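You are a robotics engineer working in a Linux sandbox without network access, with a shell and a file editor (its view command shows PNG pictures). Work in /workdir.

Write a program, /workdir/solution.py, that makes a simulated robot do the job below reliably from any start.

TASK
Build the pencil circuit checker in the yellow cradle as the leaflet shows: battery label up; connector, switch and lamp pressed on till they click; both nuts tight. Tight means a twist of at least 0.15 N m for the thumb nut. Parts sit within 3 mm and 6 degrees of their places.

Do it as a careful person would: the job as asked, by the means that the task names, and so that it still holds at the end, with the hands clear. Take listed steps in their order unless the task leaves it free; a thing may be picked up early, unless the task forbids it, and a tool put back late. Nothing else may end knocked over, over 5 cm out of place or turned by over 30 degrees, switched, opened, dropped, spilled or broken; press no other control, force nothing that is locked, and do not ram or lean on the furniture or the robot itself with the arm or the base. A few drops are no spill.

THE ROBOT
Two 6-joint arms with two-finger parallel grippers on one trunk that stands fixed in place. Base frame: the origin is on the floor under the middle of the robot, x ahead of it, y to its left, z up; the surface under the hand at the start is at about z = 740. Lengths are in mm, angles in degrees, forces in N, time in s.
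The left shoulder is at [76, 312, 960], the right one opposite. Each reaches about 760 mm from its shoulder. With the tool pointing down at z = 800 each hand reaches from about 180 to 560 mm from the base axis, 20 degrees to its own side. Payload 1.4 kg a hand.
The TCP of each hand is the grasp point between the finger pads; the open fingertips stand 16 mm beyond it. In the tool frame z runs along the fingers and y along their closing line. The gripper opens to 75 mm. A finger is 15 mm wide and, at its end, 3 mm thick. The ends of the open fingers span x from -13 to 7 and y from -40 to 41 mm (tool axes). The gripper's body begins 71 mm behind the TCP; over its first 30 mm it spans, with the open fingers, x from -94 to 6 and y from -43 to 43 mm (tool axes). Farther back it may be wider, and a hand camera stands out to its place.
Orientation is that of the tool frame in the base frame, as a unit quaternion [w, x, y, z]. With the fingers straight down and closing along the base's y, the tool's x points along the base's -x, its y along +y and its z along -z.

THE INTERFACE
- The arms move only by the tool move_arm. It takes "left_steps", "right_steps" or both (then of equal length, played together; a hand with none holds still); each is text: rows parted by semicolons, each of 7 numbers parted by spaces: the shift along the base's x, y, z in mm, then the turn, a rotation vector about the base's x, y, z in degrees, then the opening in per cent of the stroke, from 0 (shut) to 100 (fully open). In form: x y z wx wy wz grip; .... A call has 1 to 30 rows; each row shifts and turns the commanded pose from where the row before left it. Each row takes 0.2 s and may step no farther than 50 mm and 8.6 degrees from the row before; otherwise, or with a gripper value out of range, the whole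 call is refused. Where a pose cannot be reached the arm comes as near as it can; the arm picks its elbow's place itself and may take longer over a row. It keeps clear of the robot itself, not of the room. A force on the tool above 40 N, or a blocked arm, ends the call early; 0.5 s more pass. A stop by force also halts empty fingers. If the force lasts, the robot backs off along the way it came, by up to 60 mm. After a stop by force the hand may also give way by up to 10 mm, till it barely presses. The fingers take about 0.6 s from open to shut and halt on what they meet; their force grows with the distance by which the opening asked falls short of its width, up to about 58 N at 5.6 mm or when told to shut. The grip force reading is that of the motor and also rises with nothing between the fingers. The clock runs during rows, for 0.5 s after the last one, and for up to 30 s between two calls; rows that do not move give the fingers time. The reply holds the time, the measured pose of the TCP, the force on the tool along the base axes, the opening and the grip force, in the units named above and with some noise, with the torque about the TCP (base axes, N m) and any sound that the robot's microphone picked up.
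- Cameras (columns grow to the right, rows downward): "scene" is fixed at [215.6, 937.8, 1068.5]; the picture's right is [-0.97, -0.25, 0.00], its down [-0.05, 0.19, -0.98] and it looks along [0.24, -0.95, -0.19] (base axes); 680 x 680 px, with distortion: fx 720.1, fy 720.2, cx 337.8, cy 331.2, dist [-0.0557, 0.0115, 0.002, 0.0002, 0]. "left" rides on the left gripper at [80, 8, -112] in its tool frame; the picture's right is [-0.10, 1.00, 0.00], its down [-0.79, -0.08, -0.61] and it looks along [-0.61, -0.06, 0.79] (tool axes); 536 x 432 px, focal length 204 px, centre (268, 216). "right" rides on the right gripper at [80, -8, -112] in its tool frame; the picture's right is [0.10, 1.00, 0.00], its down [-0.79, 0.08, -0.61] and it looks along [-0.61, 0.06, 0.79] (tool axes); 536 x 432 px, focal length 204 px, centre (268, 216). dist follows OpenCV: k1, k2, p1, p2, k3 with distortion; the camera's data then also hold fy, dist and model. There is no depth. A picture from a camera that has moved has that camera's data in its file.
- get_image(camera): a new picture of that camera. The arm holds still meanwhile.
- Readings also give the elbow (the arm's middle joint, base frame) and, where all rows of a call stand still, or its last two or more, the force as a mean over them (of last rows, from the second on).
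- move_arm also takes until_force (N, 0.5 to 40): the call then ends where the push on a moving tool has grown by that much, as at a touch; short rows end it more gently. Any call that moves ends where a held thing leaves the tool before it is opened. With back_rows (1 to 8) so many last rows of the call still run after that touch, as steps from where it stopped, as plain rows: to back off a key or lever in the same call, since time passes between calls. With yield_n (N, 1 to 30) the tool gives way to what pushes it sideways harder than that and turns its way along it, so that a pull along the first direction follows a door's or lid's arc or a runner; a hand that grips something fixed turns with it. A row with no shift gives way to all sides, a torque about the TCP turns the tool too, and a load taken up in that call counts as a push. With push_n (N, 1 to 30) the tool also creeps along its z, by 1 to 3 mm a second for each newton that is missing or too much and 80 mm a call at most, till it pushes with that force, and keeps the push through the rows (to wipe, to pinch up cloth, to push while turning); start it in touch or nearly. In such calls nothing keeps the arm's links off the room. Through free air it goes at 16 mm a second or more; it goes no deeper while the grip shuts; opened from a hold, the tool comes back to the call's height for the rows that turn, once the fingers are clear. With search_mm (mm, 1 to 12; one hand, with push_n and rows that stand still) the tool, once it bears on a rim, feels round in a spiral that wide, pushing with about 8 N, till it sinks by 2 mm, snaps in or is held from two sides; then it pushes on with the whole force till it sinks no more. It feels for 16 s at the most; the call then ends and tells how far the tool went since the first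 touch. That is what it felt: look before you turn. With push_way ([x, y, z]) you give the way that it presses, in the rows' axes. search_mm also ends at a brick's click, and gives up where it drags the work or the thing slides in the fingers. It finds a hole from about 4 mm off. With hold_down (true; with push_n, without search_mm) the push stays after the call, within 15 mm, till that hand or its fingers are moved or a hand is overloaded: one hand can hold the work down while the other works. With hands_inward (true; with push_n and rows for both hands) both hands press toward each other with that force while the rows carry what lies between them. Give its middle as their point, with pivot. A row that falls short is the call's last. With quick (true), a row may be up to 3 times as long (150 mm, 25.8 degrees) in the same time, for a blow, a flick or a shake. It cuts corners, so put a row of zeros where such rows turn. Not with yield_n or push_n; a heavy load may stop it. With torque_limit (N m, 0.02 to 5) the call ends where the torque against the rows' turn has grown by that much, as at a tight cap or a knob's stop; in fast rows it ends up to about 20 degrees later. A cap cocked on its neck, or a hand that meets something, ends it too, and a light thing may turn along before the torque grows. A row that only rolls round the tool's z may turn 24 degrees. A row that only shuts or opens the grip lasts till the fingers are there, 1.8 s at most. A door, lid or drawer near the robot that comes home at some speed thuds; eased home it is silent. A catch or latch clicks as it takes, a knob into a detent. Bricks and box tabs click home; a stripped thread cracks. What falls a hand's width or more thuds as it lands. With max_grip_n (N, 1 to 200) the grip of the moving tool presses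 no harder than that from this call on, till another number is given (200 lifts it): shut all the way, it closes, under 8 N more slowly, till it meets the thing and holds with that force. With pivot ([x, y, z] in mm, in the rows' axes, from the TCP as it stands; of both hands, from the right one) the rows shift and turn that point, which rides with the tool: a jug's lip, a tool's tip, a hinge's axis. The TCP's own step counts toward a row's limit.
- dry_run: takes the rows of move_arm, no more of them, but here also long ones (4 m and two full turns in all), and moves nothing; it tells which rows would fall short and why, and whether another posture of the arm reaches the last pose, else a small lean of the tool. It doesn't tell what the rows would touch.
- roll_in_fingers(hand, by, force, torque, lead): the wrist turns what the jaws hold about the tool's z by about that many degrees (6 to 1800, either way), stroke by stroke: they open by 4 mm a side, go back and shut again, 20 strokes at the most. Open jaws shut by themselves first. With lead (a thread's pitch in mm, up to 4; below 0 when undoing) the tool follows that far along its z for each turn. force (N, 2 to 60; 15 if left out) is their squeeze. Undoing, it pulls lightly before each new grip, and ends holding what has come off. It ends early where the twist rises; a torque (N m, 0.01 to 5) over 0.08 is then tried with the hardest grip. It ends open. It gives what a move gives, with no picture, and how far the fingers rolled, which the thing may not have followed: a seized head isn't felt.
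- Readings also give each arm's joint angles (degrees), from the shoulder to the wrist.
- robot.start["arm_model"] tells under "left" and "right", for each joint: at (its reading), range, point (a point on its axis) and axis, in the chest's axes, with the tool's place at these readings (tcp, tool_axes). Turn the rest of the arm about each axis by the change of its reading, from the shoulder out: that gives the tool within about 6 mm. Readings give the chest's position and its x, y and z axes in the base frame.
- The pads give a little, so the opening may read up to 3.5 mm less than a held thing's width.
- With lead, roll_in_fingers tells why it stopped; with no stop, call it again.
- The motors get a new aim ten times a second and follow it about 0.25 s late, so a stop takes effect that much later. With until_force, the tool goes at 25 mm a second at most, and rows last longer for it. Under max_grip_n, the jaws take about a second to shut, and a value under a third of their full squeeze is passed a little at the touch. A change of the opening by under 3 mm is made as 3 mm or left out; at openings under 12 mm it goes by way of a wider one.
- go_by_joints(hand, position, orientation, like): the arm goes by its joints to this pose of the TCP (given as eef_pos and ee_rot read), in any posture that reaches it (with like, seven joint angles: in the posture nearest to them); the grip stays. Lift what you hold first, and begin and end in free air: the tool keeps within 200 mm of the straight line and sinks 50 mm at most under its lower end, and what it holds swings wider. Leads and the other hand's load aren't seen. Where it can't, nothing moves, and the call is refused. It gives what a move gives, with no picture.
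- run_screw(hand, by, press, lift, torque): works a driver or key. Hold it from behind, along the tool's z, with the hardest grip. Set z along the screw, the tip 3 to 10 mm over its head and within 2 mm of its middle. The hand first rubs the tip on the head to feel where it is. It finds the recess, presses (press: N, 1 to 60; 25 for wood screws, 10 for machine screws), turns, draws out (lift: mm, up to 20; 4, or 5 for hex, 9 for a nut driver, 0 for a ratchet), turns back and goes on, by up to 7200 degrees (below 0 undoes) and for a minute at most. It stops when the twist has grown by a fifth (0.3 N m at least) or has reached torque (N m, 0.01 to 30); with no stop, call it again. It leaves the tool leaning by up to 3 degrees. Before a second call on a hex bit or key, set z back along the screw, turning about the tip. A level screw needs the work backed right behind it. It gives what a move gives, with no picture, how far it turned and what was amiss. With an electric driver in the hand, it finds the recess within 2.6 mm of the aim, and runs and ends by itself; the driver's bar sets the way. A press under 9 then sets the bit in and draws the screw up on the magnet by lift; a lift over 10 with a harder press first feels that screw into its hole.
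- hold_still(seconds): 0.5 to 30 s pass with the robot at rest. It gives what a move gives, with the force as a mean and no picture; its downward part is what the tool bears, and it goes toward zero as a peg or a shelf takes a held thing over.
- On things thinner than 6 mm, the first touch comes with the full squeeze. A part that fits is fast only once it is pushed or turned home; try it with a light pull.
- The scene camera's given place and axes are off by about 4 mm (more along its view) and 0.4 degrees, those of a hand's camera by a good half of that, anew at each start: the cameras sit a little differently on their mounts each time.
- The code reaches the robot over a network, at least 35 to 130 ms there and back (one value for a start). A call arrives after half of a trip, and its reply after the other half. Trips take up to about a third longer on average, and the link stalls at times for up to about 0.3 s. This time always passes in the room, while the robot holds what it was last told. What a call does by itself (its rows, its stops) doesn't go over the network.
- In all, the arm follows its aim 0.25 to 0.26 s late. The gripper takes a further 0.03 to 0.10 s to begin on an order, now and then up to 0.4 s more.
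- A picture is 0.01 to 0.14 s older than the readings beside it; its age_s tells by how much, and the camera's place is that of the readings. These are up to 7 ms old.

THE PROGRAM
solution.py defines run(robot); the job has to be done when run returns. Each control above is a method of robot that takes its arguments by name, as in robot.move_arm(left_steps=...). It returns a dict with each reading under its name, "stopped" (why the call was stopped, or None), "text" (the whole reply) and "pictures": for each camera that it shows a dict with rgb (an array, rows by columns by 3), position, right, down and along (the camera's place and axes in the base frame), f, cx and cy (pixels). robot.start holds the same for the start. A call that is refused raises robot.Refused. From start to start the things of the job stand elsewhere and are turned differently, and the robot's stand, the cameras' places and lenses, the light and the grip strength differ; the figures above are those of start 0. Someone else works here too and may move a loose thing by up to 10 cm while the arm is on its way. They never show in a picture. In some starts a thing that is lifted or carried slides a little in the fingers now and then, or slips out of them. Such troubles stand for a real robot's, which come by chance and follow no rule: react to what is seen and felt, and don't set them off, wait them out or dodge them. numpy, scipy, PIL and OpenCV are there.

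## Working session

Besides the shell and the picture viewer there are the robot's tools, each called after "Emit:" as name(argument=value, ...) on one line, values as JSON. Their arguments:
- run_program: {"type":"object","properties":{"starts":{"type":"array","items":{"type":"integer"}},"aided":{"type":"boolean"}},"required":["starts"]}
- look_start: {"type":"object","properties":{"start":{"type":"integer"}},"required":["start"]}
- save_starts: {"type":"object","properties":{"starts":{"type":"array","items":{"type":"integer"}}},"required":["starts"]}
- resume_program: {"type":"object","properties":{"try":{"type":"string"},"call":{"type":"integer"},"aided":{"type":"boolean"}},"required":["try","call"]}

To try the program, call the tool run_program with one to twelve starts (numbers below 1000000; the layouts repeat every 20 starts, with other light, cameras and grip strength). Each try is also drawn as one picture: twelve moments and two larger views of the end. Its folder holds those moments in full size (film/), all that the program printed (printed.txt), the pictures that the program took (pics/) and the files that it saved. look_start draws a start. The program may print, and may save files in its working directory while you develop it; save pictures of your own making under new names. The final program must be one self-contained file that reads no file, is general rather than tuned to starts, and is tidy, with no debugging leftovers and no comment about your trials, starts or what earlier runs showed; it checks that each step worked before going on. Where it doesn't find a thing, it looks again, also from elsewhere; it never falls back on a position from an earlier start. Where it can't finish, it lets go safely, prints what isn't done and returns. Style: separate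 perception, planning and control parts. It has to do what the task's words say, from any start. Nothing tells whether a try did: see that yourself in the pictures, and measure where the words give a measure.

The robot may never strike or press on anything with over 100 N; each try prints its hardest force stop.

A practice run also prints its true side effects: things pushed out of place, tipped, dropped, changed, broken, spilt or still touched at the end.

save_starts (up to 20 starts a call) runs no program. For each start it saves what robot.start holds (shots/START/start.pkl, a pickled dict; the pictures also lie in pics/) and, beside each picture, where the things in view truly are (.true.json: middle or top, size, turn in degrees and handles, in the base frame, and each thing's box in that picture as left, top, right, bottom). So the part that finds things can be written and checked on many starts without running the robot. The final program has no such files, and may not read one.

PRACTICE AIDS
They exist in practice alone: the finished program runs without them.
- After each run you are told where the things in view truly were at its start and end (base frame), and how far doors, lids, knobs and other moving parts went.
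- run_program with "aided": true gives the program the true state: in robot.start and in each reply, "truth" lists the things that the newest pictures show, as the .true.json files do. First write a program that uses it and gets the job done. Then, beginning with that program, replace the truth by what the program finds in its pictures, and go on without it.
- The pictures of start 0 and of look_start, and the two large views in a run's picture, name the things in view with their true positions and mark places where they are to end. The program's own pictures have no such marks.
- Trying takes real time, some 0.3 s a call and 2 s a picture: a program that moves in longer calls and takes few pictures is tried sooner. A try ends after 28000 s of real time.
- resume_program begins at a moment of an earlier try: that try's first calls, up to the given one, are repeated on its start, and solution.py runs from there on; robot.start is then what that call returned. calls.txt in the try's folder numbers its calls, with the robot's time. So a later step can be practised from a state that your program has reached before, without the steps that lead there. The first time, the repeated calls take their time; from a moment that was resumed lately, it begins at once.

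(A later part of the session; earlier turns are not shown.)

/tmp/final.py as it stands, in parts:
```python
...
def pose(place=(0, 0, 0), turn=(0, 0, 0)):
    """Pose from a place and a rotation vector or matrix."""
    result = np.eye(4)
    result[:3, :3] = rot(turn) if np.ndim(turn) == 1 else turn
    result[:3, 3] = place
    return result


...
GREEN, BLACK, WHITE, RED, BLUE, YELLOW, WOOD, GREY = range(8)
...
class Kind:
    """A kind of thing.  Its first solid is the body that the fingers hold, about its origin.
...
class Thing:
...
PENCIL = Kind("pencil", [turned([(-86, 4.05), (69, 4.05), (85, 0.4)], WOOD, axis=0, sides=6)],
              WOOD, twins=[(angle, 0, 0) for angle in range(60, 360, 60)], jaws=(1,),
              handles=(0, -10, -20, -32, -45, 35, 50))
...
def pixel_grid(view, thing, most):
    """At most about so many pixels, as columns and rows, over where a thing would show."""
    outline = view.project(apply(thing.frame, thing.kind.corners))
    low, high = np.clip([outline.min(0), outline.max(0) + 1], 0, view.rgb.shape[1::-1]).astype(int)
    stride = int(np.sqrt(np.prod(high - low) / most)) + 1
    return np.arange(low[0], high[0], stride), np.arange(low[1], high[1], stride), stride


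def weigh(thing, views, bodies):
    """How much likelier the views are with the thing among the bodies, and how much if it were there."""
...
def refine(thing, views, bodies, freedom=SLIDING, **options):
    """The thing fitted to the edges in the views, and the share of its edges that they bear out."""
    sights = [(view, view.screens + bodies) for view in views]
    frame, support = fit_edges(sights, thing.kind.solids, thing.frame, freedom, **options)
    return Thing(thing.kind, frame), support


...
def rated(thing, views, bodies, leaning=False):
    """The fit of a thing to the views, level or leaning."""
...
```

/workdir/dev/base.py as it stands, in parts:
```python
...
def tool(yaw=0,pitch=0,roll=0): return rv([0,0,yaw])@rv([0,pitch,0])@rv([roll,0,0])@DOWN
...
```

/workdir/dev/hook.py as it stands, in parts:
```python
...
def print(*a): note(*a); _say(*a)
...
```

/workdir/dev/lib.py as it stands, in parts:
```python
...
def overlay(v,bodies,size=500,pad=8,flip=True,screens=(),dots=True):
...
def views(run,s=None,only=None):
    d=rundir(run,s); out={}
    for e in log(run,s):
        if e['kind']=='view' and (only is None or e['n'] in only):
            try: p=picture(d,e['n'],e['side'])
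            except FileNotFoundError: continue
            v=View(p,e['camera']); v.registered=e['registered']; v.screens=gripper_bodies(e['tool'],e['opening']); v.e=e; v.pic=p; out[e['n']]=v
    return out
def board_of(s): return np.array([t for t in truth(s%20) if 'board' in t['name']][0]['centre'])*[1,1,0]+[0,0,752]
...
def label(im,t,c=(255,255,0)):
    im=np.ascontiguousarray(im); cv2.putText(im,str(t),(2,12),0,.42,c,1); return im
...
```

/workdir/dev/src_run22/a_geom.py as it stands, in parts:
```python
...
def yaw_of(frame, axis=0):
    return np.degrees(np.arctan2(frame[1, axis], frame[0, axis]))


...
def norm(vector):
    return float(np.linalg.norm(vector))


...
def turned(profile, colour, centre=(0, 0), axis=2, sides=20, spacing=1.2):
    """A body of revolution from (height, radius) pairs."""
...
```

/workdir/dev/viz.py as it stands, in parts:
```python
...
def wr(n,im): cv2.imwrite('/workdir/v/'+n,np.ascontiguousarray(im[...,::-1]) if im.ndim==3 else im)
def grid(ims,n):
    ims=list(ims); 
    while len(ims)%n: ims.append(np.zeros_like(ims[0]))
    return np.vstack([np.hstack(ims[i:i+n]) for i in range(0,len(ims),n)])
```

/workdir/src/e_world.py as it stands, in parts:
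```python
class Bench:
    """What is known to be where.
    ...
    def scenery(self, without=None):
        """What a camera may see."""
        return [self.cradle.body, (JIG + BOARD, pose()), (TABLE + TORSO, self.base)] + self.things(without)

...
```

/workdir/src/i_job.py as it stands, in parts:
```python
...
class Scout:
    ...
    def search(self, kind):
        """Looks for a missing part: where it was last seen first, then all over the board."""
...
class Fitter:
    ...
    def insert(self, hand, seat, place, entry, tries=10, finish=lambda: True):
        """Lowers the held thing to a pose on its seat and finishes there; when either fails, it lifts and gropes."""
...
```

```bash
cd /workdir && cat src/c_view.py && grep -n "PENCIL\b" -A6 src/b_models.py | head -40; python3 dev/tru.py 25 244 pencil 228 262
```

```text
# ======================================================================================
# Perception: pictures and model fitting
# ======================================================================================


class View:
    """A picture with the pose of its camera (x right, y down, z along the view)."""

    def __init__(self, picture, camera=None):
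        self.rgb = np.asarray(picture["rgb"], np.float32)
        self.focal = picture["f"]
        self.centre = np.array([picture["cx"], picture["cy"]]) - 0.5
        axes = np.c_[picture["right"], picture["down"], picture["along"]]
        self.told = pose(picture["position"], Rotation.from_matrix(axes).as_matrix())
        self.camera = self.told if camera is None else camera
        self.registered = False
        self.screens = []

    @property
    def eye(self):
        return self.camera[:3, 3]

    def colours(self):
        return classify(balanced(self.rgb))

    def covered(self):
        """The pixels that the gripper hides."""
        mask = np.zeros(self.rgb.shape[:2], np.uint8)
        for solids, frame in self.screens:
            for solid in solids:
                cv2.fillConvexPoly(mask, cv2.convexHull(np.int32(self.project(apply(frame, solid.corners)))), 1)
        return cv2.dilate(mask, np.ones((7, 7))) > 0

    def project(self, points):
        local = (points - self.eye) @ self.camera[:3, :3]
        return self.centre + self.focal * local[..., :2] / np.maximum(local[..., 2:], 1.0)

    def local_rays(self, pixels):
        return np.c_[(pixels - self.centre) / self.focal, np.ones(len(pixels))]

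    def rays(self, pixels):
        return self.local_rays(pixels) @ self.camera[:3, :3].T

    def on_plane(self, pixels, height):
        rays = self.rays(pixels)
        return self.eye + rays * ((height - self.eye[2]) / np.minimum(rays[:, 2:], -1e-3))

    def inside(self, pixels, margin=3):
        size = np.array(self.rgb.shape[1::-1])
        return np.all((pixels >= margin) & (pixels < size - 1 - margin), axis=-1)


def solids_over(view, bodies, pixels):
    """Of bodies given as (solids, pose), the solids that may show at the pixels, with their bounds."""
    first, last = pixels.min(0, initial=10 ** 6), pixels.max(0, initial=-10 ** 6)
    for solids, frame in bodies:
        outlines = view.project(apply(frame, np.vstack([solid.corners for solid in solids])))
        starts = np.cumsum([0] + [len(solid.corners) for solid in solids[:-1]])
        lows, highs = np.minimum.reduceat(outlines, starts), np.maximum.reduceat(outlines, starts)
        for index in np.flatnonzero(np.all((lows <= last) & (highs >= first), axis=1)):
            yield solids[index], frame, lows[index], highs[index]


def hidden(view, points, bodies, slack=0.4):
    """Which points lie behind one of the bodies."""
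    result = np.zeros(len(points), bool)
    rays = points - view.eye
    limit = 1 - slack / np.linalg.norm(rays, axis=1)
    for solid, frame, _, _ in solids_over(view, bodies, view.project(points)):
        result |= solid.entry(apply(inv(frame), view.eye), np.float32(rays @ frame[:3, :3])) < limit
    return result


def paint(view, bodies, columns, rows):
    """The colours and depths that the bodies would show on a grid of pixels."""
    colours = np.full((len(rows), len(columns)), GREY)
    depths = np.full(colours.shape, np.inf, np.float32)
    pixels = np.dstack(np.meshgrid(columns, rows)).reshape(-1, 2)
    rays = np.float32(view.rays(pixels)).reshape(*colours.shape, 3)
    for solid, frame, low, high in solids_over(view, bodies, pixels):
        window = slice(*np.searchsorted(rows, (low[1], high[1]))), slice(*np.searchsorted(columns, (low[0], high[0])))
        entry = solid.entry(apply(inv(frame), view.eye), rays[window].reshape(-1, 3) @ np.float32(frame[:3, :3]))
        entry = entry.reshape(depths[window].shape)
        colours[window][entry < depths[window]] = solid.colour
        depths[window] = np.minimum(depths[window], entry)
    return colours, depths


def visible_edges(view, solids, frame, screens, creases=True):
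    """Points (model frame) on the edges that show, and their normals in the picture."""
    eye = apply(inv(frame), view.eye)
    seen = [solid.edges_seen(eye, creases) for solid in solids]
    points = np.vstack([solid.points[s] for solid, s in zip(solids, seen)])
    ways = np.vstack([solid.ways[s] for solid, s in zip(solids, seen)])
    keep = view.inside(view.project(apply(frame, points)))
    points, ways = points[keep], ways[keep]
    world = apply(frame, points)
    across = unit(np.cross(ways @ frame[:3, :3].T, world - view.eye))
    keep = ~hidden(view, world, [(solids, frame)])
    for side in (-1.2, 1.2):
        keep &= ~hidden(view, world + side * across, screens, slack=4.0)
    points, ways, world = points[keep], ways[keep], world[keep]
    along = unit(view.project(apply(frame, points + ways)) - view.project(world))
    return points, np.c_[-along[:, 1], along[:, 0]]


def nearest_edges(view, pixels, normals, reach):
    """Offset along each normal to the likeliest colour step, and the strength of that step."""
    offsets = np.arange(-reach - 1, reach + 1.01, 0.5)
    profile = 0
    for slide in (-1, 0, 1):
        where = (pixels + slide * normals[:, ::-1] * (1, -1))[:, None] + offsets[:, None] * normals[:, None]
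        profile = profile + cv2.remap(view.rgb, where.astype(np.float32), None, cv2.INTER_CUBIC,
                                      borderMode=cv2.BORDER_REPLICATE) / 3
    step = np.linalg.norm(profile[:, 2:] - profile[:, :-2], axis=2)
    before, here, after = step[:, :-2], step[:, 1:-1], step[:, 2:]
    offsets = offsets[2:-2]
    merit = np.sqrt(here) * ((here >= before) & (here > after)) * np.exp(-0.7 * (offsets / reach) ** 2)
    best = np.arange(len(pixels)), merit.argmax(1)
    curve = np.minimum(before[best] - 2 * here[best] + after[best], -1e-6)
    fine = np.clip(0.25 * (before[best] - after[best]) / curve, -0.25, 0.25)
    return offsets[best[1]] + fine, here[best] * (merit[best] > 0)


def edge_misses(view, points, normals, reach):
    """For model edge points: pixels moved per mm, pixels to the edge seen, and how far to trust that."""
    pixels = view.project(points)
    misses, strength = nearest_edges(view, pixels, normals, reach)
    slopes = ((view.project(points[:, None] + 0.1 * np.eye(3)) - pixels[:, None]) * normals[:, None]).sum(2) / 0.1
    return slopes, misses, strength ** 2 / (strength ** 2 + 10 ** 2) / (1 + (misses / (0.4 * reach)) ** 2) ** 2


def fit_edges(sights, solids, frame, freedom, reaches=(4, 3, 2, 1.5, 1.5), expected=None):
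    """Refines a pose on the edges in (view, screens) sights.

    freedom holds, as columns, the steps by which the pose may plausibly differ from the expected
    one.  Returns the pose and the share of its edges that the pictures bear out.
    """
    expected = frame if expected is None else expected
    support = 0.0
    for reach in reaches:
        normal = np.eye(freedom.shape[1])
        pull = np.linalg.pinv(freedom) @ step_between(frame, expected)
        trust = []
        for view, screens in sights:
            points, normals = visible_edges(view, solids, frame, screens)
            if len(points):
                arms = points @ frame[:3, :3].T
                slopes, misses, weights = edge_misses(view, arms + frame[:3, 3], normals, reach)
                slopes = np.c_[slopes, np.radians(np.cross(arms, slopes))] @ freedom
                normal += slopes.T @ (slopes * weights[:, None])
                pull += slopes.T @ (weights * misses)
                trust.extend(weights)
        frame = moved(frame, freedom @ np.linalg.solve(normal, pull))
        support = np.sum(trust) / (len(trust) + 5)
    return frame, support


def balanced(rgb):
    """The picture without the colour cast and the exposure that the mat shows."""
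    mat = rgb[::2, ::2][classify(rgb[::2, ::2]) == GREEN]
    if len(mat) < 500:
        return rgb
    gains = np.median(mat, 0) / MAT_COLOUR
    return rgb / np.float32(gains[1] * (gains / gains[1]) ** (0.6, 0, 0.8))

126:PENCIL = Kind("pencil", [turned([(-86, 4.05), (69, 4.05), (85, 0.4)], WOOD, axis=0, sides=6)],
127-              WOOD, twins=[(angle, 0, 0) for angle in range(60, 360, 60)], jaws=(1,),
128-              handles=(0, -10, -20, -32, -45, 35, 50))
129-BAR = Kind("clamp bar",
130-           [box((-31, 31), (-7, 7), (-4.45, 4.45), BLUE), turned([(-4.5, 3.55), (4.5, 3.55)], GREY, sides=12)],
131-           BLUE, [UPRIGHT, ON_SIDES[0]], [(0, 0, 180), (180, 0, 0), (0, 180, 0)], handles=(0, -17, 17, -25, 25))
132-NUT = Kind("thumb nut",
--
151:KIT = {BATTERY: 1, CONNECTOR: 1, PENCIL: 2, BAR: 2, NUT: 2, SWITCH: 1, LAMP: 1}
152-
153-FULL_OPENING = 75.0
154-FINGER_TIP = 15.7
155-# A finger in tool axes: z, its front and back edges in x, and its thickness at the front.
156-FINGER_SECTIONS = [(FINGER_TIP, 5.5, -6.0, 2.9), (0.0, 7.4, -18.5, 4.1), (-15.0, 7.8, -28.5, 6.6),
157-                   (-30.0, 7.7, -41.5, 13.3), (-58.0, 8.4, -75.0, 23.6), (-72.0, 8.4, -94.0, 28.0)]
229 [-104.  140.    4.] [7.0, 8.0, 172.0] -141.0
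229 [ 29. -23.  19.] [7.0, 8.0, 172.0] 168.0
232 [26. 23. 38.] [7.0, 8.0, 172.0] 118.0
234 [26. 22. 28.] [7.0, 8.0, 172.0] 130.0
238 [27. 23. 27.] [7.0, 8.0, 172.0] 57.0
238 [ 29. -23.  19.] [7.0, 8.0, 172.0] 168.0
240 [26. 23. 23.] [7.0, 8.0, 172.0] 68.0
242 [26. 22. 21.] [7.0, 8.0, 172.0] 163.0
244 [26. 23. 20.] [7.0, 8.0, 172.0] 165.0
244 [ 29. -23.  19.] [7.0, 8.0, 172.0] -113.0
247 [25. 23. 22.] [7.0, 8.0, 172.0] 168.0
249 [25. 23. 20.] [7.0, 8.0, 172.0] 171.0
253 [26. 23. 20.] [7.0, 8.0, 172.0] 166.0
253 [ 29. -23.  19.] [7.0, 8.0, 172.0] -109.0
256 [26. 24. 23.] [7.0, 8.0, 172.0] 178.0
258 [26. 23. 25.] [7.0, 8.0, 172.0] -179.0
260 [25. 23. 25.] [7.0, 8.0, 172.0] -179.0
260 [ 29. -23.  19.] [7.0, 8.0, 172.0] 168.0
262 [25. 23. 24.] [7.0, 8.0, 172.0] -175.0
```

```bash
cd /workdir && sed -n 316,385p runs/025_start244/trace.txt | grep "plan\|found\|recheck\|gripped\|unflush\|look" | sed 's/array//g; s/  */ /g; s/\[ /[/g; s/ \]/]/g; s/, / /g' | cut -c1-250; cat > /tmp/a.py <<'E'
import sys; sys.path.insert(0,'dev')
from lib import *
V=views(25,244,[218,221,229,234,398,400])
ims=[label(np.uint8(v.rgb[::-1,::-1]),n) for n,v in V.items()]
wr('a.png',grid(ims,3))
E
python3 /tmp/a.py; cat dev/viz.py | head -20
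```

```text
 plan pencil True inf None
 plan pencil False 55.9 ('left' 'open 21/8' ([-0.  0.  14.2]) 'pick z,x' ([-0. -0. -1.]) ([-1. -0. 0.]) 'put' ([-110.  150.  3.51]) ([0. 0. 1.]) ([-0. 0. -1.]) ([-0.5  0.87 0.]))
 #186 look [-8.4 175.3 64.4] off [1.5 0.9 0.3 -0. -0.3 0.2] 
 recheck [-0.66 0.01 0.01] 0.39 1.15
 #188 look [-10.6 174. 44.4] off [0.4 -0.4 0.1 -0.1 -0.1 -0.1] 
 recheck [-0.96 0.04 -0.04] 0.42 1.06
 #190 look [-11.9 174.6 30.4] off [-0.1 -1. 0.1 -0. -0.1 -0.] 
 recheck [-0.16 -0.03 -0.02] 0.46 0.96
 #192 look [-10.8 174. 30.8] off [-0.1 -1.3 0.2 0. -0.2 -0.1] 
 recheck [-1.03 -0. 0.01] 0.45 0.92
 #194 look [-12.8 175.1 29.3] off [-0.2 -1. -0.5 -0. -0.1 -0.1] 
 recheck [-1.33 0.02 0.02] 0.49 0.89
 #196 look [-15.5 176.6 30.2] off [0.1 -0.2 -0.5 0.1 -0.1 0.] 
 recheck [2.76 0.03 0.04] 0.43 0.96
 #198 look [-9.4 173.9 33.3] off [-0.2 -1.3 0. 0.1 -0.1 -0.2] 
 recheck [-1.14 -0.03 -0.02] 0.45 0.96
 #200 look [-11.5 175.1 31.4] off [0.1 -0.9 -0.3 0.1 -0.1 -0.1] 
 recheck [-1.61 0. 0.01] 0.46 0.91
 #202 look [-10.8 174.7 32.2] off [0.3 -0.7 -0. 0. -0.1 -0.] 
 unflush [2.89 -0.28 0.5 0. 0.32 0.06]
 gripped [2.89 -0.28 0.5 0. 0.32 0.06] before [2.97 0.36 0.49 -0.21 0.32 0.17]
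 #204 look [-107.4 147.7 42.1] off [0.9 0.1 0.2 -0.1 -0.2 0.2] 
 #206 look [-109.8 148.3 28.8] off [-0.3 -0.9 0.2 -0. 0.1 -0.2] 
 #208 look [-108.2 148.1 27.8] off [-0. -0.2 -0.1 -0. -0.1 -0.] 
 #210 look [-108.9 148.8 24.1] off [0. 0. -0.1 -0. -0. -0.] 
 #212 look [-108.6 148.6 20.7] off [-0.3 -0.4 0.1 0.1 -0.1 -0.1] 
 #214 look [-108.6 148.6 17.6] off [-0.4 -0.6 0.5 -0. -0.1 -0.1] 
 #218 look [-106.3 137.6 79.7] off [-0.5 -0. -0.6 -0. -0.1 -0.2] 
 found pencil 1.54 [-111.2 152.9 3.51] [0. 0. 1.] 120
import pickle, numpy as np, cv2
def load(run): 
    import glob
    return pickle.load(open(glob.glob(f'/workdir/runs/{run:03d}_*')[0]+'/log.pkl','rb'))
def pic(e): return list(e['reply']['pictures'].values())[0]
def proj(p,X):
    d=np.asarray(X)-p['position']; z=d@p['along']
    return np.stack([p['cx']+p['f']*(d@p['right'])/z,p['cy']+p['f']*(d@p['down'])/z],-1)
def rect(p,o,u,v,w,h,s):
    a,b=np.meshgrid((np.arange(int(w*s))/s-w/2),(np.arange(int(h*s))/s-h/2))
    X=np.asarray(o)+a[...,None]*np.asarray(u)+b[...,None]*np.asarray(v)
    m=proj(p,X).astype(np.float32)
    return cv2.remap(p['rgb'],m[...,0],m[...,1],cv2.INTER_CUBIC)
def wr(n,im): cv2.imwrite('/workdir/v/'+n,np.ascontiguousarray(im[...,::-1]) if im.ndim==3 else im)
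def grid(ims,n):
    ims=list(ims); 
    while len(ims)%n: ims.append(np.zeros_like(ims[0]))
    return np.vstack([np.hstack(ims[i:i+n]) for i in range(0,len(ims),n)])
```

View /workdir/v/a.png

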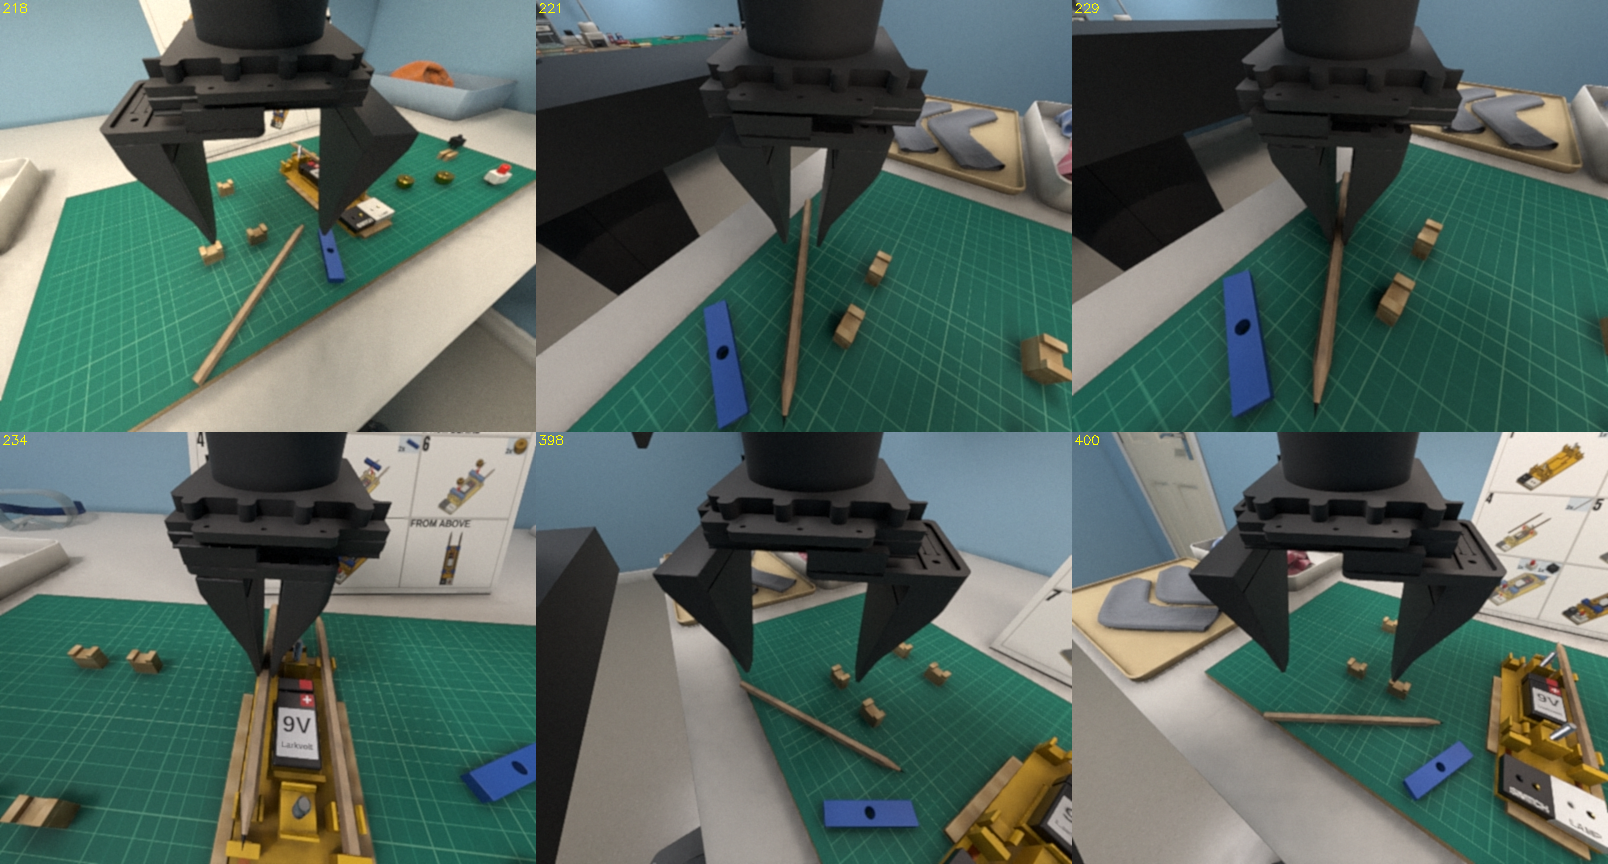

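```bash
cd /workdir && export OMP_NUM_THREADS=1 && sed -n 1,125p src/b_models.py
```

```text
# ======================================================================================
# Models of the kit, the work board and the gripper
# ======================================================================================

GREEN, BLACK, WHITE, RED, BLUE, YELLOW, WOOD, GREY = range(8)

MAT_COLOUR = (46.4, 110.0, 90.8)
GRID_PITCH = 10.0
HEAVY_LINE_AT = (0.0, 30.0)             # every fifth line from these is heavy
MAT_HALF = np.array([150.0, 330.0])
TABLE_LEVEL = -12.0
TABLE_IN_BASE = 740.0

STUDS_X = (-44.0, 50.0)
STUD_TOP = 42.0
THREAD_PITCH = 1.25
NOTCH_Y = 23.0
SOCKET_X = -88.0
BETWEEN_POSTS = np.array([3.4, 0, 13.7])


def cradle_solids():
    solids = [box((-103, 60), (-29.7, 29.7), (0, 5), YELLOW),
              box((-103, -73), (0, 29.7), (5, 14), BLACK),
              box((-103, -73), (-29.7, 0), (5, 14), WHITE),
              box((-29.2, -26.3), (-15.8, 15.8), (5, 13.9), YELLOW)]
    for side in (1, -1):
        solids += [box((-26, 18), (13.8 * side, 15.7 * side), (5, 9), YELLOW),
                   box((-60.9, -56.6), (16.1 * side, 29.9 * side), (5, 22), YELLOW),
                   box((23.2, 39.3), (5 * side, 9 * side), (5, 5.05), RED)]
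        solids += [turned([(14, 2.05), (14.05, 2.05)], GREY, (SOCKET_X, y * side), sides=10) for y in (10, 20)]
    for x in STUDS_X:
        solids += [box((x - 9.7, x + 9.7), (-8, 8), (5, 22), YELLOW),
                   turned([(22, 2.95), (STUD_TOP - 0.8, 2.95), (STUD_TOP, 2.2)], GREY, (x, 0), sides=10)]
        for side in (1, -1):
            y = NOTCH_Y * side
            solids += [box((x + 7.7 * side, x + 9.7 * side), (-8, 8), (22, 26.8), YELLOW),
                       box((x - 5, x + 5), (y - 6.9, y + 6.9), (5, 15.5), YELLOW)]
            solids += [box((x - 5, x + 5), (y + 4.7 * lip, y + 6.9 * lip), (15.5, 21.2), YELLOW) for lip in (1, -1)]
    return solids


CRADLE_MIDDLE = np.array([-16.0, 0.0, 8.0])     # of its yellow area
JIG = [box((-71, 28), (30.3, 36.3), (0, 4), WOOD), box((-71, 28), (-36.3, -30.3), (0, 4), WOOD),
       box((-109.3, -103.3), (-22, 22), (0, 4), WOOD), box((60.3, 66.3), (-22, 22), (0, 4), WOOD)]
BOARD = [box(MAT_HALF[0] * np.array([-1, 1]), MAT_HALF[1] * np.array([-1, 1]), (TABLE_LEVEL, 0), GREEN)]

# Room that is left to the leaning leaflet behind the board and to the tubs beside it.
KEEP_OUT = [Solid([(x, y, z) for y in (-320, 240) for x, z in ((186, 25), (303, 255), (400, 25))], WHITE),
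            box((-250, 300), (430, 700), (TABLE_LEVEL, 85), WHITE),
            box((-250, 400), (-700, -460), (TABLE_LEVEL, 85), WHITE)]

UPRIGHT, UPSIDE_DOWN = (0, 0, 0), (180, 0, 0)
ON_SIDES = [(90, 0, 0), (-90, 0, 0)]
ON_ENDS = [(0, 90, 0), (0, -90, 0)]


class Kind:
    """A kind of thing.  Its first solid is the body that the fingers hold, about its origin.

    telltale: the colour by which it is looked for.
    rests: the turns in which it can lie on a level surface.
    twins: the turns that leave it looking and working the same.
    jaws: the axes along which the fingers may close on it.
    handles: the places along its x at which they may do so.
    """

    def __init__(self, name, solids, telltale, rests=(UPRIGHT,), twins=(), jaws=(0, 1, 2), handles=(0,)):
        self.name, self.solids, self.telltale, self.jaws, self.handles = name, solids, telltale, jaws, handles
        self.twins = [pose()] + [pose(turn=turn) for turn in twins]
        self.corners = np.vstack([solid.corners for solid in solids])
        self.radius = np.linalg.norm(self.corners, axis=1).max()
        self.mark = next(solid for solid in solids if solid.colour == telltale).corners.mean(0)
        self.lies = []
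        for rest, yaw in itertools.product(rests, range(0, 360, 15)):
            turn = rot((0, 0, yaw)) @ rot(rest)
            if all(self.angle_between(turn, other) > 10 for other in self.lies):
                self.lies.append(turn)

    def nearest_twin(self, frame, other):
        """The pose that is equivalent to frame and turned most like the other."""
        return frame @ max(self.twins, key=lambda twin: np.sum(frame[:3, :3] @ twin[:3, :3] * other[:3, :3]))

    def angle_between(self, turn, other):
        likeness = max(np.sum(turn[:3, :3] @ twin[:3, :3] * other[:3, :3]) for twin in self.twins)
        return np.degrees(np.arccos(np.clip((likeness - 1) / 2, -1, 1)))

    def resting(self, place, turn, level):
        """Its pose when it lies so turned on a surface at that level."""
        return pose((place[0], place[1], level - (self.corners @ turn[2]).min()), turn)


class Thing:
    def __init__(self, kind, frame):
        self.kind, self.frame = kind, frame

    @property
    def place(self):
        return self.frame[:3, 3]

    @property
    def body(self):
        return self.kind.solids, self.frame


def plug(name, colour, top, telltale):
    pins = [turned([(-14, 0.7), (-12.8, 1.5), (-6, 1.5)], GREY, (x, 0), sides=8) for x in (-5, 5)]
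    return Kind(name, [box((-9.85, 9.85), (-7.85, 7.85), (-5.9, 5.9), colour)] + top + pins, telltale,
                [UPRIGHT, ON_SIDES[0], ON_ENDS[0]], [(0, 0, 180)], jaws=(0, 1))


CRADLE = Kind("cradle", cradle_solids(), YELLOW)
BATTERY = Kind("battery",
               [box((-22.8, 22.8), (-12.9, 12.9), (-8.7, 8.7), BLACK),
                box((-18, 10.7), (-11.2, 11.2), (8.7, 8.75), WHITE),
                box((12, 21.6), (-11.8, -2.8), (8.7, 8.75), RED),
                turned([(22.8, 2.8), (25.6, 2.8)], GREY, (-6.35, 0), axis=0, sides=8),
                turned([(22.8, 4.0), (25.6, 4.0)], GREY, (6.35, 0), axis=0, sides=8)],
               BLACK, [UPRIGHT, UPSIDE_DOWN] + ON_SIDES + ON_ENDS)
CONNECTOR = Kind("connector",
                 [box((-4.2, 4.2), (-12.8, 12.8), (-7, 7), BLACK),
                  box((-3.9, 3.9), (-12.3, -3.1), (7, 7.05), RED),
                  turned([(-4.2, 3.8), (-5.6, 3.8)], GREY, (-6.35, 0), axis=0, sides=8),
                  turned([(-4.2, 2.6), (-5.6, 2.6)], GREY, (6.35, 0), axis=0, sides=8)],
                 BLACK, [UPRIGHT, UPSIDE_DOWN] + ON_SIDES + ON_ENDS, handles=(0, 1.5, 3, 4.5))
```

```bash
cd /workdir && export OMP_NUM_THREADS=1 && cat > /tmp/b.py <<'E'
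import sys; sys.path.insert(0,'dev')
from lib import *
note=print
V=views(25,244,[218,221,223,225,229,398,400,402,407,409,411])
b=Bench(); b.base=pose(-board_of(244))
for n,v in V.items():
    p=Thing(PENCIL,pose((-104,140,3.5) if n<300 else (-108,148,3.5),(0,0,-60)))
    p=refine(p,[v],b.scenery())[0]
    out=[]
    for flip in (0,180):
        g=[(weigh(Thing(PENCIL,p.frame@pose((s,0,0),(0,0,flip))),[v],b.scenery())[0],s) for s in range(-20,21,2)]
        out.append(max(g))
    print(n,p.place,np.round(out).ravel(),round(out[0][0]-out[1][0]),pixel_grid(v,p,120*PENCIL.radius)[2])
ims=[]
for n in (398,400,402,407,409,411):
    p=Thing(PENCIL,pose((-146.42,226.52,-8.49),(0,0,-90)))
    print(n,rated(p,[V[n]],b.scenery())[:3])
    ims.append(label(overlay(V[n],[p.body],400),n))
wr('a.png',grid(ims,3))
E
python3 /tmp/b.py
```

```text
218 [-104.01  140.56    3.5 ] [7025.    0. 7067.  -16.] -42 2
221 [-103.93  140.74    3.5 ] [9513.    2. 9251.   -6.] 262 1
223 [-103.61  140.17    3.5 ] [10571.     0. 10214.    -6.] 357 1
225 [-103.93  140.67    3.5 ] [11530.     0. 11116.    -6.] 414 1
229 [-103.93  140.85    3.5 ] [9347.    2. 8998.   -4.] 349 1
398 [-107.88  147.48    3.5 ] [5053.    0. 5076.   -6.] -24 2
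400 [-108.09  148.03    3.5 ] [5180.    0. 5128.   -8.] 53 1
402 [-108.25  148.      3.5 ] [5848.   -6. 5828.  -12.] 20 2
407 [-107.98  147.79    3.5 ] [5136.  -10. 5141.  -16.] -5 2
409 [-108.41  148.25    3.5 ] [2846.  -10. 2810.  -16.] 36 1
411 [-108.13  147.75    3.5 ] [3420.   -4. 3399.  -14.] 21 1
398 (np.float64(10.456275939941406), np.float64(0.14339359081382252), np.float64(0.0))
400 (np.float64(271.46635814682594), np.float64(0.5731199117685433), np.float64(0.6660103642654803))
402 (np.float64(1241.6431119148613), np.float64(1.1765062269990476), np.float64(0.650432741823551))
407 (np.float64(2394.8840328800966), np.float64(1.215192428182291), np.float64(0.7403642503989321))
409 (np.float64(2628.812439230886), np.float64(1.2237920253234047), np.float64(0.775715020811261))
411 (np.float64(1617.0655529290436), np.float64(1.200467771574621), np.float64(0.7664604902209501))
```

View /workdir/v/a.png

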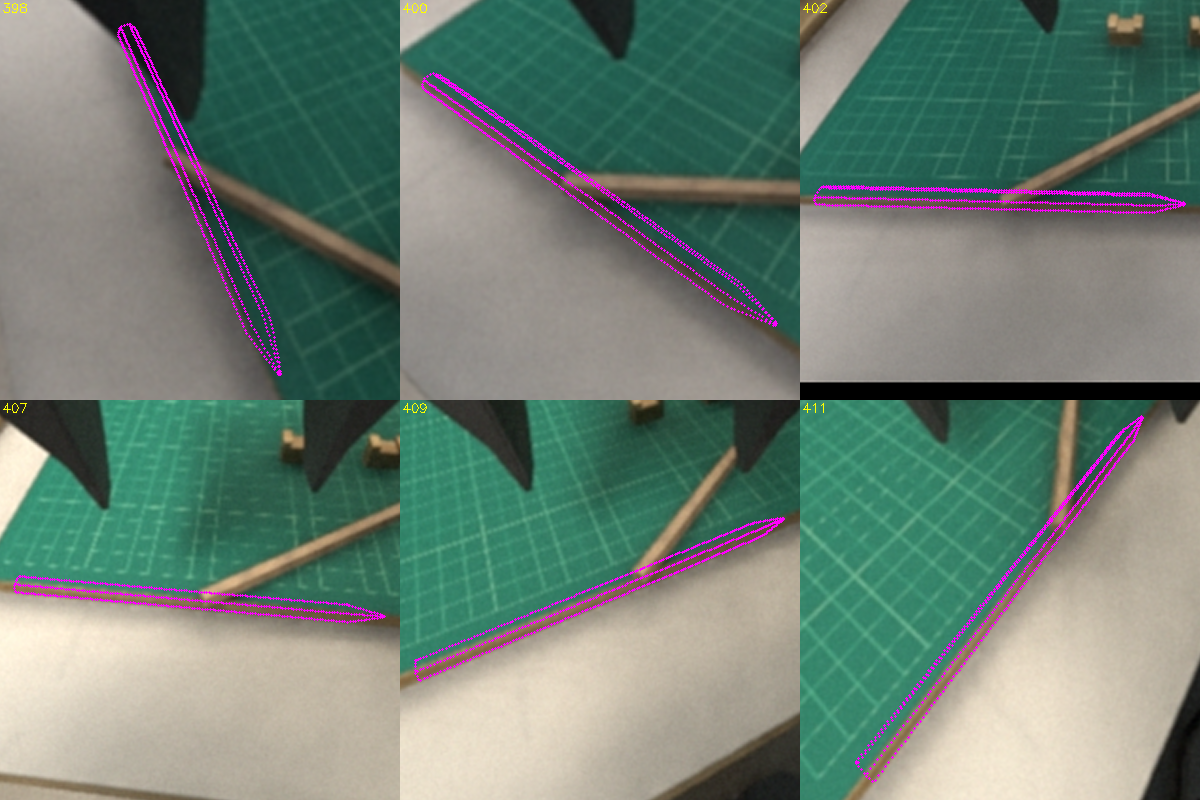

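```bash
cd /workdir && export OMP_NUM_THREADS=1 && grep -n "def turned" -A14 src/a_geom.py; grep -n "class Solid" -A32 src/a_geom.py; cat > dev/t12.py <<'E'
# direction of pencils in logged views
import sys; sys.path.insert(0,'/workdir/dev')
from lib import *
import re
note=lambda *a: None
@functools.cache
def stub(length, sharp):
    return Kind("stub", [turned([(45, 4.05)] + ([(length - 16, 4.05), (length, 0.4)] if sharp else [(length, 4.05)]), WOOD, axis=0, sides=6)], WOOD)
def sharpness(frame, views, bodies):
    blunt, sharp = (max(weigh(Thing(stub(length, sharp), frame), views, bodies)[0] for length in range(70+6*sharp, 97+6*sharp, 2)) for sharp in (False, True))
    return sharp - blunt
for run in map(int,sys.argv[1:]):
  for d in sorted(glob.glob(f'/workdir/runs/{run:03d}_*')):
    s=int(d.split('start')[1]); T=open(d+'/trace.txt').read().split('\n')
    ns=[]; 
    for i,l in enumerate(T):
        if 'plan pencil' in l and 'None' not in l:
            k=[int(re.search(r'#(\d+)',x).group(1)) for x in T[i:i+14] if ' look ' in x]; ns.append(k[0])
    V=views(run,s,ns); b=Bench(); B=board_of(s); b.base=pose(-B); out=[]
    for n,v in V.items():
        tr=v.e['truth']; tr=tr['things'] if isinstance(tr,dict) else tr; tool=v.e['tool']
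        c=[np.array(t['centre'])-B for t in tr if 'pencil' in t['name']]
        if not c: continue
        c=min(c,key=lambda c:norm(c-tool[:3,3]))
        way=np.cross(tool[:3,1],(0,0,1)); way*=np.sign(way[0])
        p=Thing(PENCIL,pose(c,(0,0,np.degrees(np.arctan2(way[1],way[0])))))
        p,sup=refine(p,[v],b.scenery()); t0=time.time()
        f,r=sharpness(p.frame,[v],b.scenery()),sharpness(p.frame@pose(turn=(0,0,180)),[v],b.scenery())
        out.append('%d z%.0f y%.0f: %.0f %.0f'%(n,c[2],yaw_of(p.frame),f,-r))
    print(run,s,' | '.join(out),'%.1fs'%(time.time()-t0))
E
python3 dev/t12.py 25 22 & python3 dev/t12.py 21 20 > /tmp/o2; wait; cat /tmp/o2
```

```text
135:def turned(profile, colour, centre=(0, 0), axis=2, sides=20, spacing=1.2):
136-    """A body of revolution from (height, radius) pairs."""
137-    angles = np.arange(sides) * 2 * np.pi / sides
138-    corners = [(centre[0] + r * np.cos(a), centre[1] + r * np.sin(a), h)
139-               for h, r in profile for a in angles]
140-    return Solid(np.roll(corners, axis + 1, axis=1), colour, spacing)
141-
142-
89:class Solid:
90-    """A convex body of one colour, with its face planes and points along its edges."""
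91-
92-    def __init__(self, corners, colour, spacing=1.2):
93-        self.corners = np.array(corners, float)
94-        self.colour = colour
95-        hull = ConvexHull(self.corners)
96-        _, first, face = np.unique(hull.equations.round(3) + 0.0, axis=0, return_index=True,
97-                                   return_inverse=True)
98-        self.planes = hull.equations[first]
99-        samples = []
100-        for i, neighbours in enumerate(hull.neighbors):
101-            for k, j in enumerate(neighbours):
102-                if i < j and face[i] != face[j]:
103-                    a, b = self.corners[np.delete(hull.simplices[i], k)]
104-                    count = max(1, int(norm(b - a) / spacing))
105-                    rest = np.r_[unit(b - a), hull.equations[i, :3], hull.equations[j, :3]]
106-                    share = (np.arange(count)[:, None] + 0.5) / count
107-                    samples.append(np.c_[a + share * (b - a), np.tile(rest, (count, 1))])
108-        self.points, self.ways, self.side_a, self.side_b = np.hsplit(np.vstack(samples), 4)
109-        self.sharp = (self.side_a * self.side_b).sum(1) < 0.6
110-
111-    def edges_seen(self, eye, creases):
112-        """Which edge points lie on the outline or, if wanted, on creases facing the eye."""
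113-        to_eye = unit(eye - self.points)
114-        a, b = (to_eye * self.side_a).sum(1), (to_eye * self.side_b).sum(1)
115-        return (a * b < 0) | (creases & self.sharp & (np.minimum(a, b) > 0.12))
116-
117-    def entry(self, eye, rays):
118-        """For each ray, the multiple of it at which it enters the solid (inf if it misses)."""
119-        slope = self.planes[:, :3].astype(rays.dtype) @ rays.T
120-        slope[slope == 0] = 1e-9
121-        reach = (-self.planes[:, :3] @ eye - self.planes[:, 3]).astype(rays.dtype)[:, None] / slope
25 232 178 z17 y-0: 6 289 | 207 z17 y0: -7 287 0.1s
25 240 219 z17 y0: 0 359 | 248 z17 y-0: -4 573 0.1s
25 241 145 z17 y-0: 3 536 | 179 z17 y-0: -9 593 0.1s
25 243 226 z17 y-0: 6 245 | 251 z17 y-0: -7 344 0.1s
25 244 160 z17 y-0: -1 564 | 186 z17 y-0: -4 290 | 221 z3 y-60: 195 18 0.1s
25 249 183 z17 y-0: 4 335 | 206 z17 y0: 1 281 0.0s
25 250 112 z17 y0: -6 257 | 145 z17 y0: -4 262 0.0s
25 251 151 z17 y-0: -9 572 | 181 z17 y-0: 1 531 0.1s
25 255 129 z17 y0: 1 444 | 157 z17 y0: 1 338 0.1s
25 256 134 z17 y0: -4 454 | 161 z17 y-0: -8 362 0.1s
25 257 176 z17 y0: -7 501 | 203 z17 y0: -12 391 0.1s
25 259 132 z17 y-0: -10 432 | 156 z17 y-0: 0 412 0.1s
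22 202 198 z17 y-0: 7 559 | 225 z17 y0: -2 501 0.1s
22 203  0.1s
22 205  0.1s
22 207 146 z17 y-0: -4 332 | 171 z17 y-0: 0 536 0.1s
22 208 141 z17 y0: 5 536 | 170 z17 y0: 9 386 0.1s
22 213 137 z17 y-0: 8 295 | 162 z17 y0: -7 294 0.1s
22 214 138 z17 y-0: 1 236 | 163 z17 y-0: 0 138 0.1s
22 215 121 z17 y-0: -0 603 | 147 z17 y-0: 2 549 0.1s
22 216 136 z17 y0: 5 306 | 171 z17 y0: -3 357 0.1s
22 217 171 z17 y0: -6 383 | 201 z17 y-0: -2 412 0.1s
22 218 144 z17 y0: -3 485 | 171 z17 y0: -8 387 0.1s
22 219 163 z17 y-0: -6 441 | 193 z17 y-1: 3 274 0.1s
21 163 169 z17 y-0: -5 558 | 200 z17 y-0: -3 309 0.1s
21 164 168 z17 y-0: -10 442 | 208 z17 y-0: -8 519 0.1s
21 171 125 z17 y0: -1 503 | 161 z17 y0: 1 611 0.0s
21 172 161 z17 y0: -2 353 | 192 z17 y0: -5 366 0.1s
21 175 131 z17 y-0: 1 431 | 169 z17 y-1: 5 306 0.1s
21 180 128 z17 y0: -8 360 | 153 z17 y0: -5 561 0.1s
21 181 157 z17 y-0: -7 330 | 186 z17 y0: -1 569 0.1s
21 186 169 z17 y0: -1 466 | 204 z17 y0: -5 377 0.1s
21 188 145 z17 y0: -0 434 | 174 z17 y0: 3 401 0.1s
21 189 210 z17 y-0: -5 462 | 249 z17 y-1: 5 227 0.1s
21 190 160 z17 y0: 3 282 | 187 z17 y-0: -3 291 | 207 z17 y-0: 1 112 | 245 z3 y-76: -155 -10 0.1s
21 194 154 z17 y-0: -3 275 | 185 z17 y-0: -4 179 0.1s
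20 160 126 z17 y-0: -3 323 | 166 z17 y-0: -4 621 0.1s
20 161 173 z17 y-0: 8 512 | 207 z17 y-0: -12 549 0.1s
20 162 192 z17 y-0: -8 565 | 221 z17 y0: -3 492 0.1s
20 163 163 z17 y-0: -8 462 | 192 z17 y-0: 2 339 0.1s
20 164 264 z17 y-0: 0 571 | 302 z17 y0: -5 530 0.1s
20 165 116 z17 y0: 10 355 | 141 z17 y-0: -3 285 0.0s
20 166 173 z17 y0: -7 476 | 196 z17 y0: -5 416 0.1s
20 167 173 z17 y-0: -0 351 | 200 z17 y0: -3 516 0.1s
20 171 127 z17 y-0: -4 517 | 161 z17 y-0: -8 593 0.1s
20 172 138 z17 y0: 11 329 | 165 z17 y-0: 1 329 0.1s
20 173 134 z17 y-0: 2 294 | 157 z17 y-0: 5 317 0.0s
20 175 133 z17 y0: -1 326 | 159 z17 y-0: -8 504 0.1s
```

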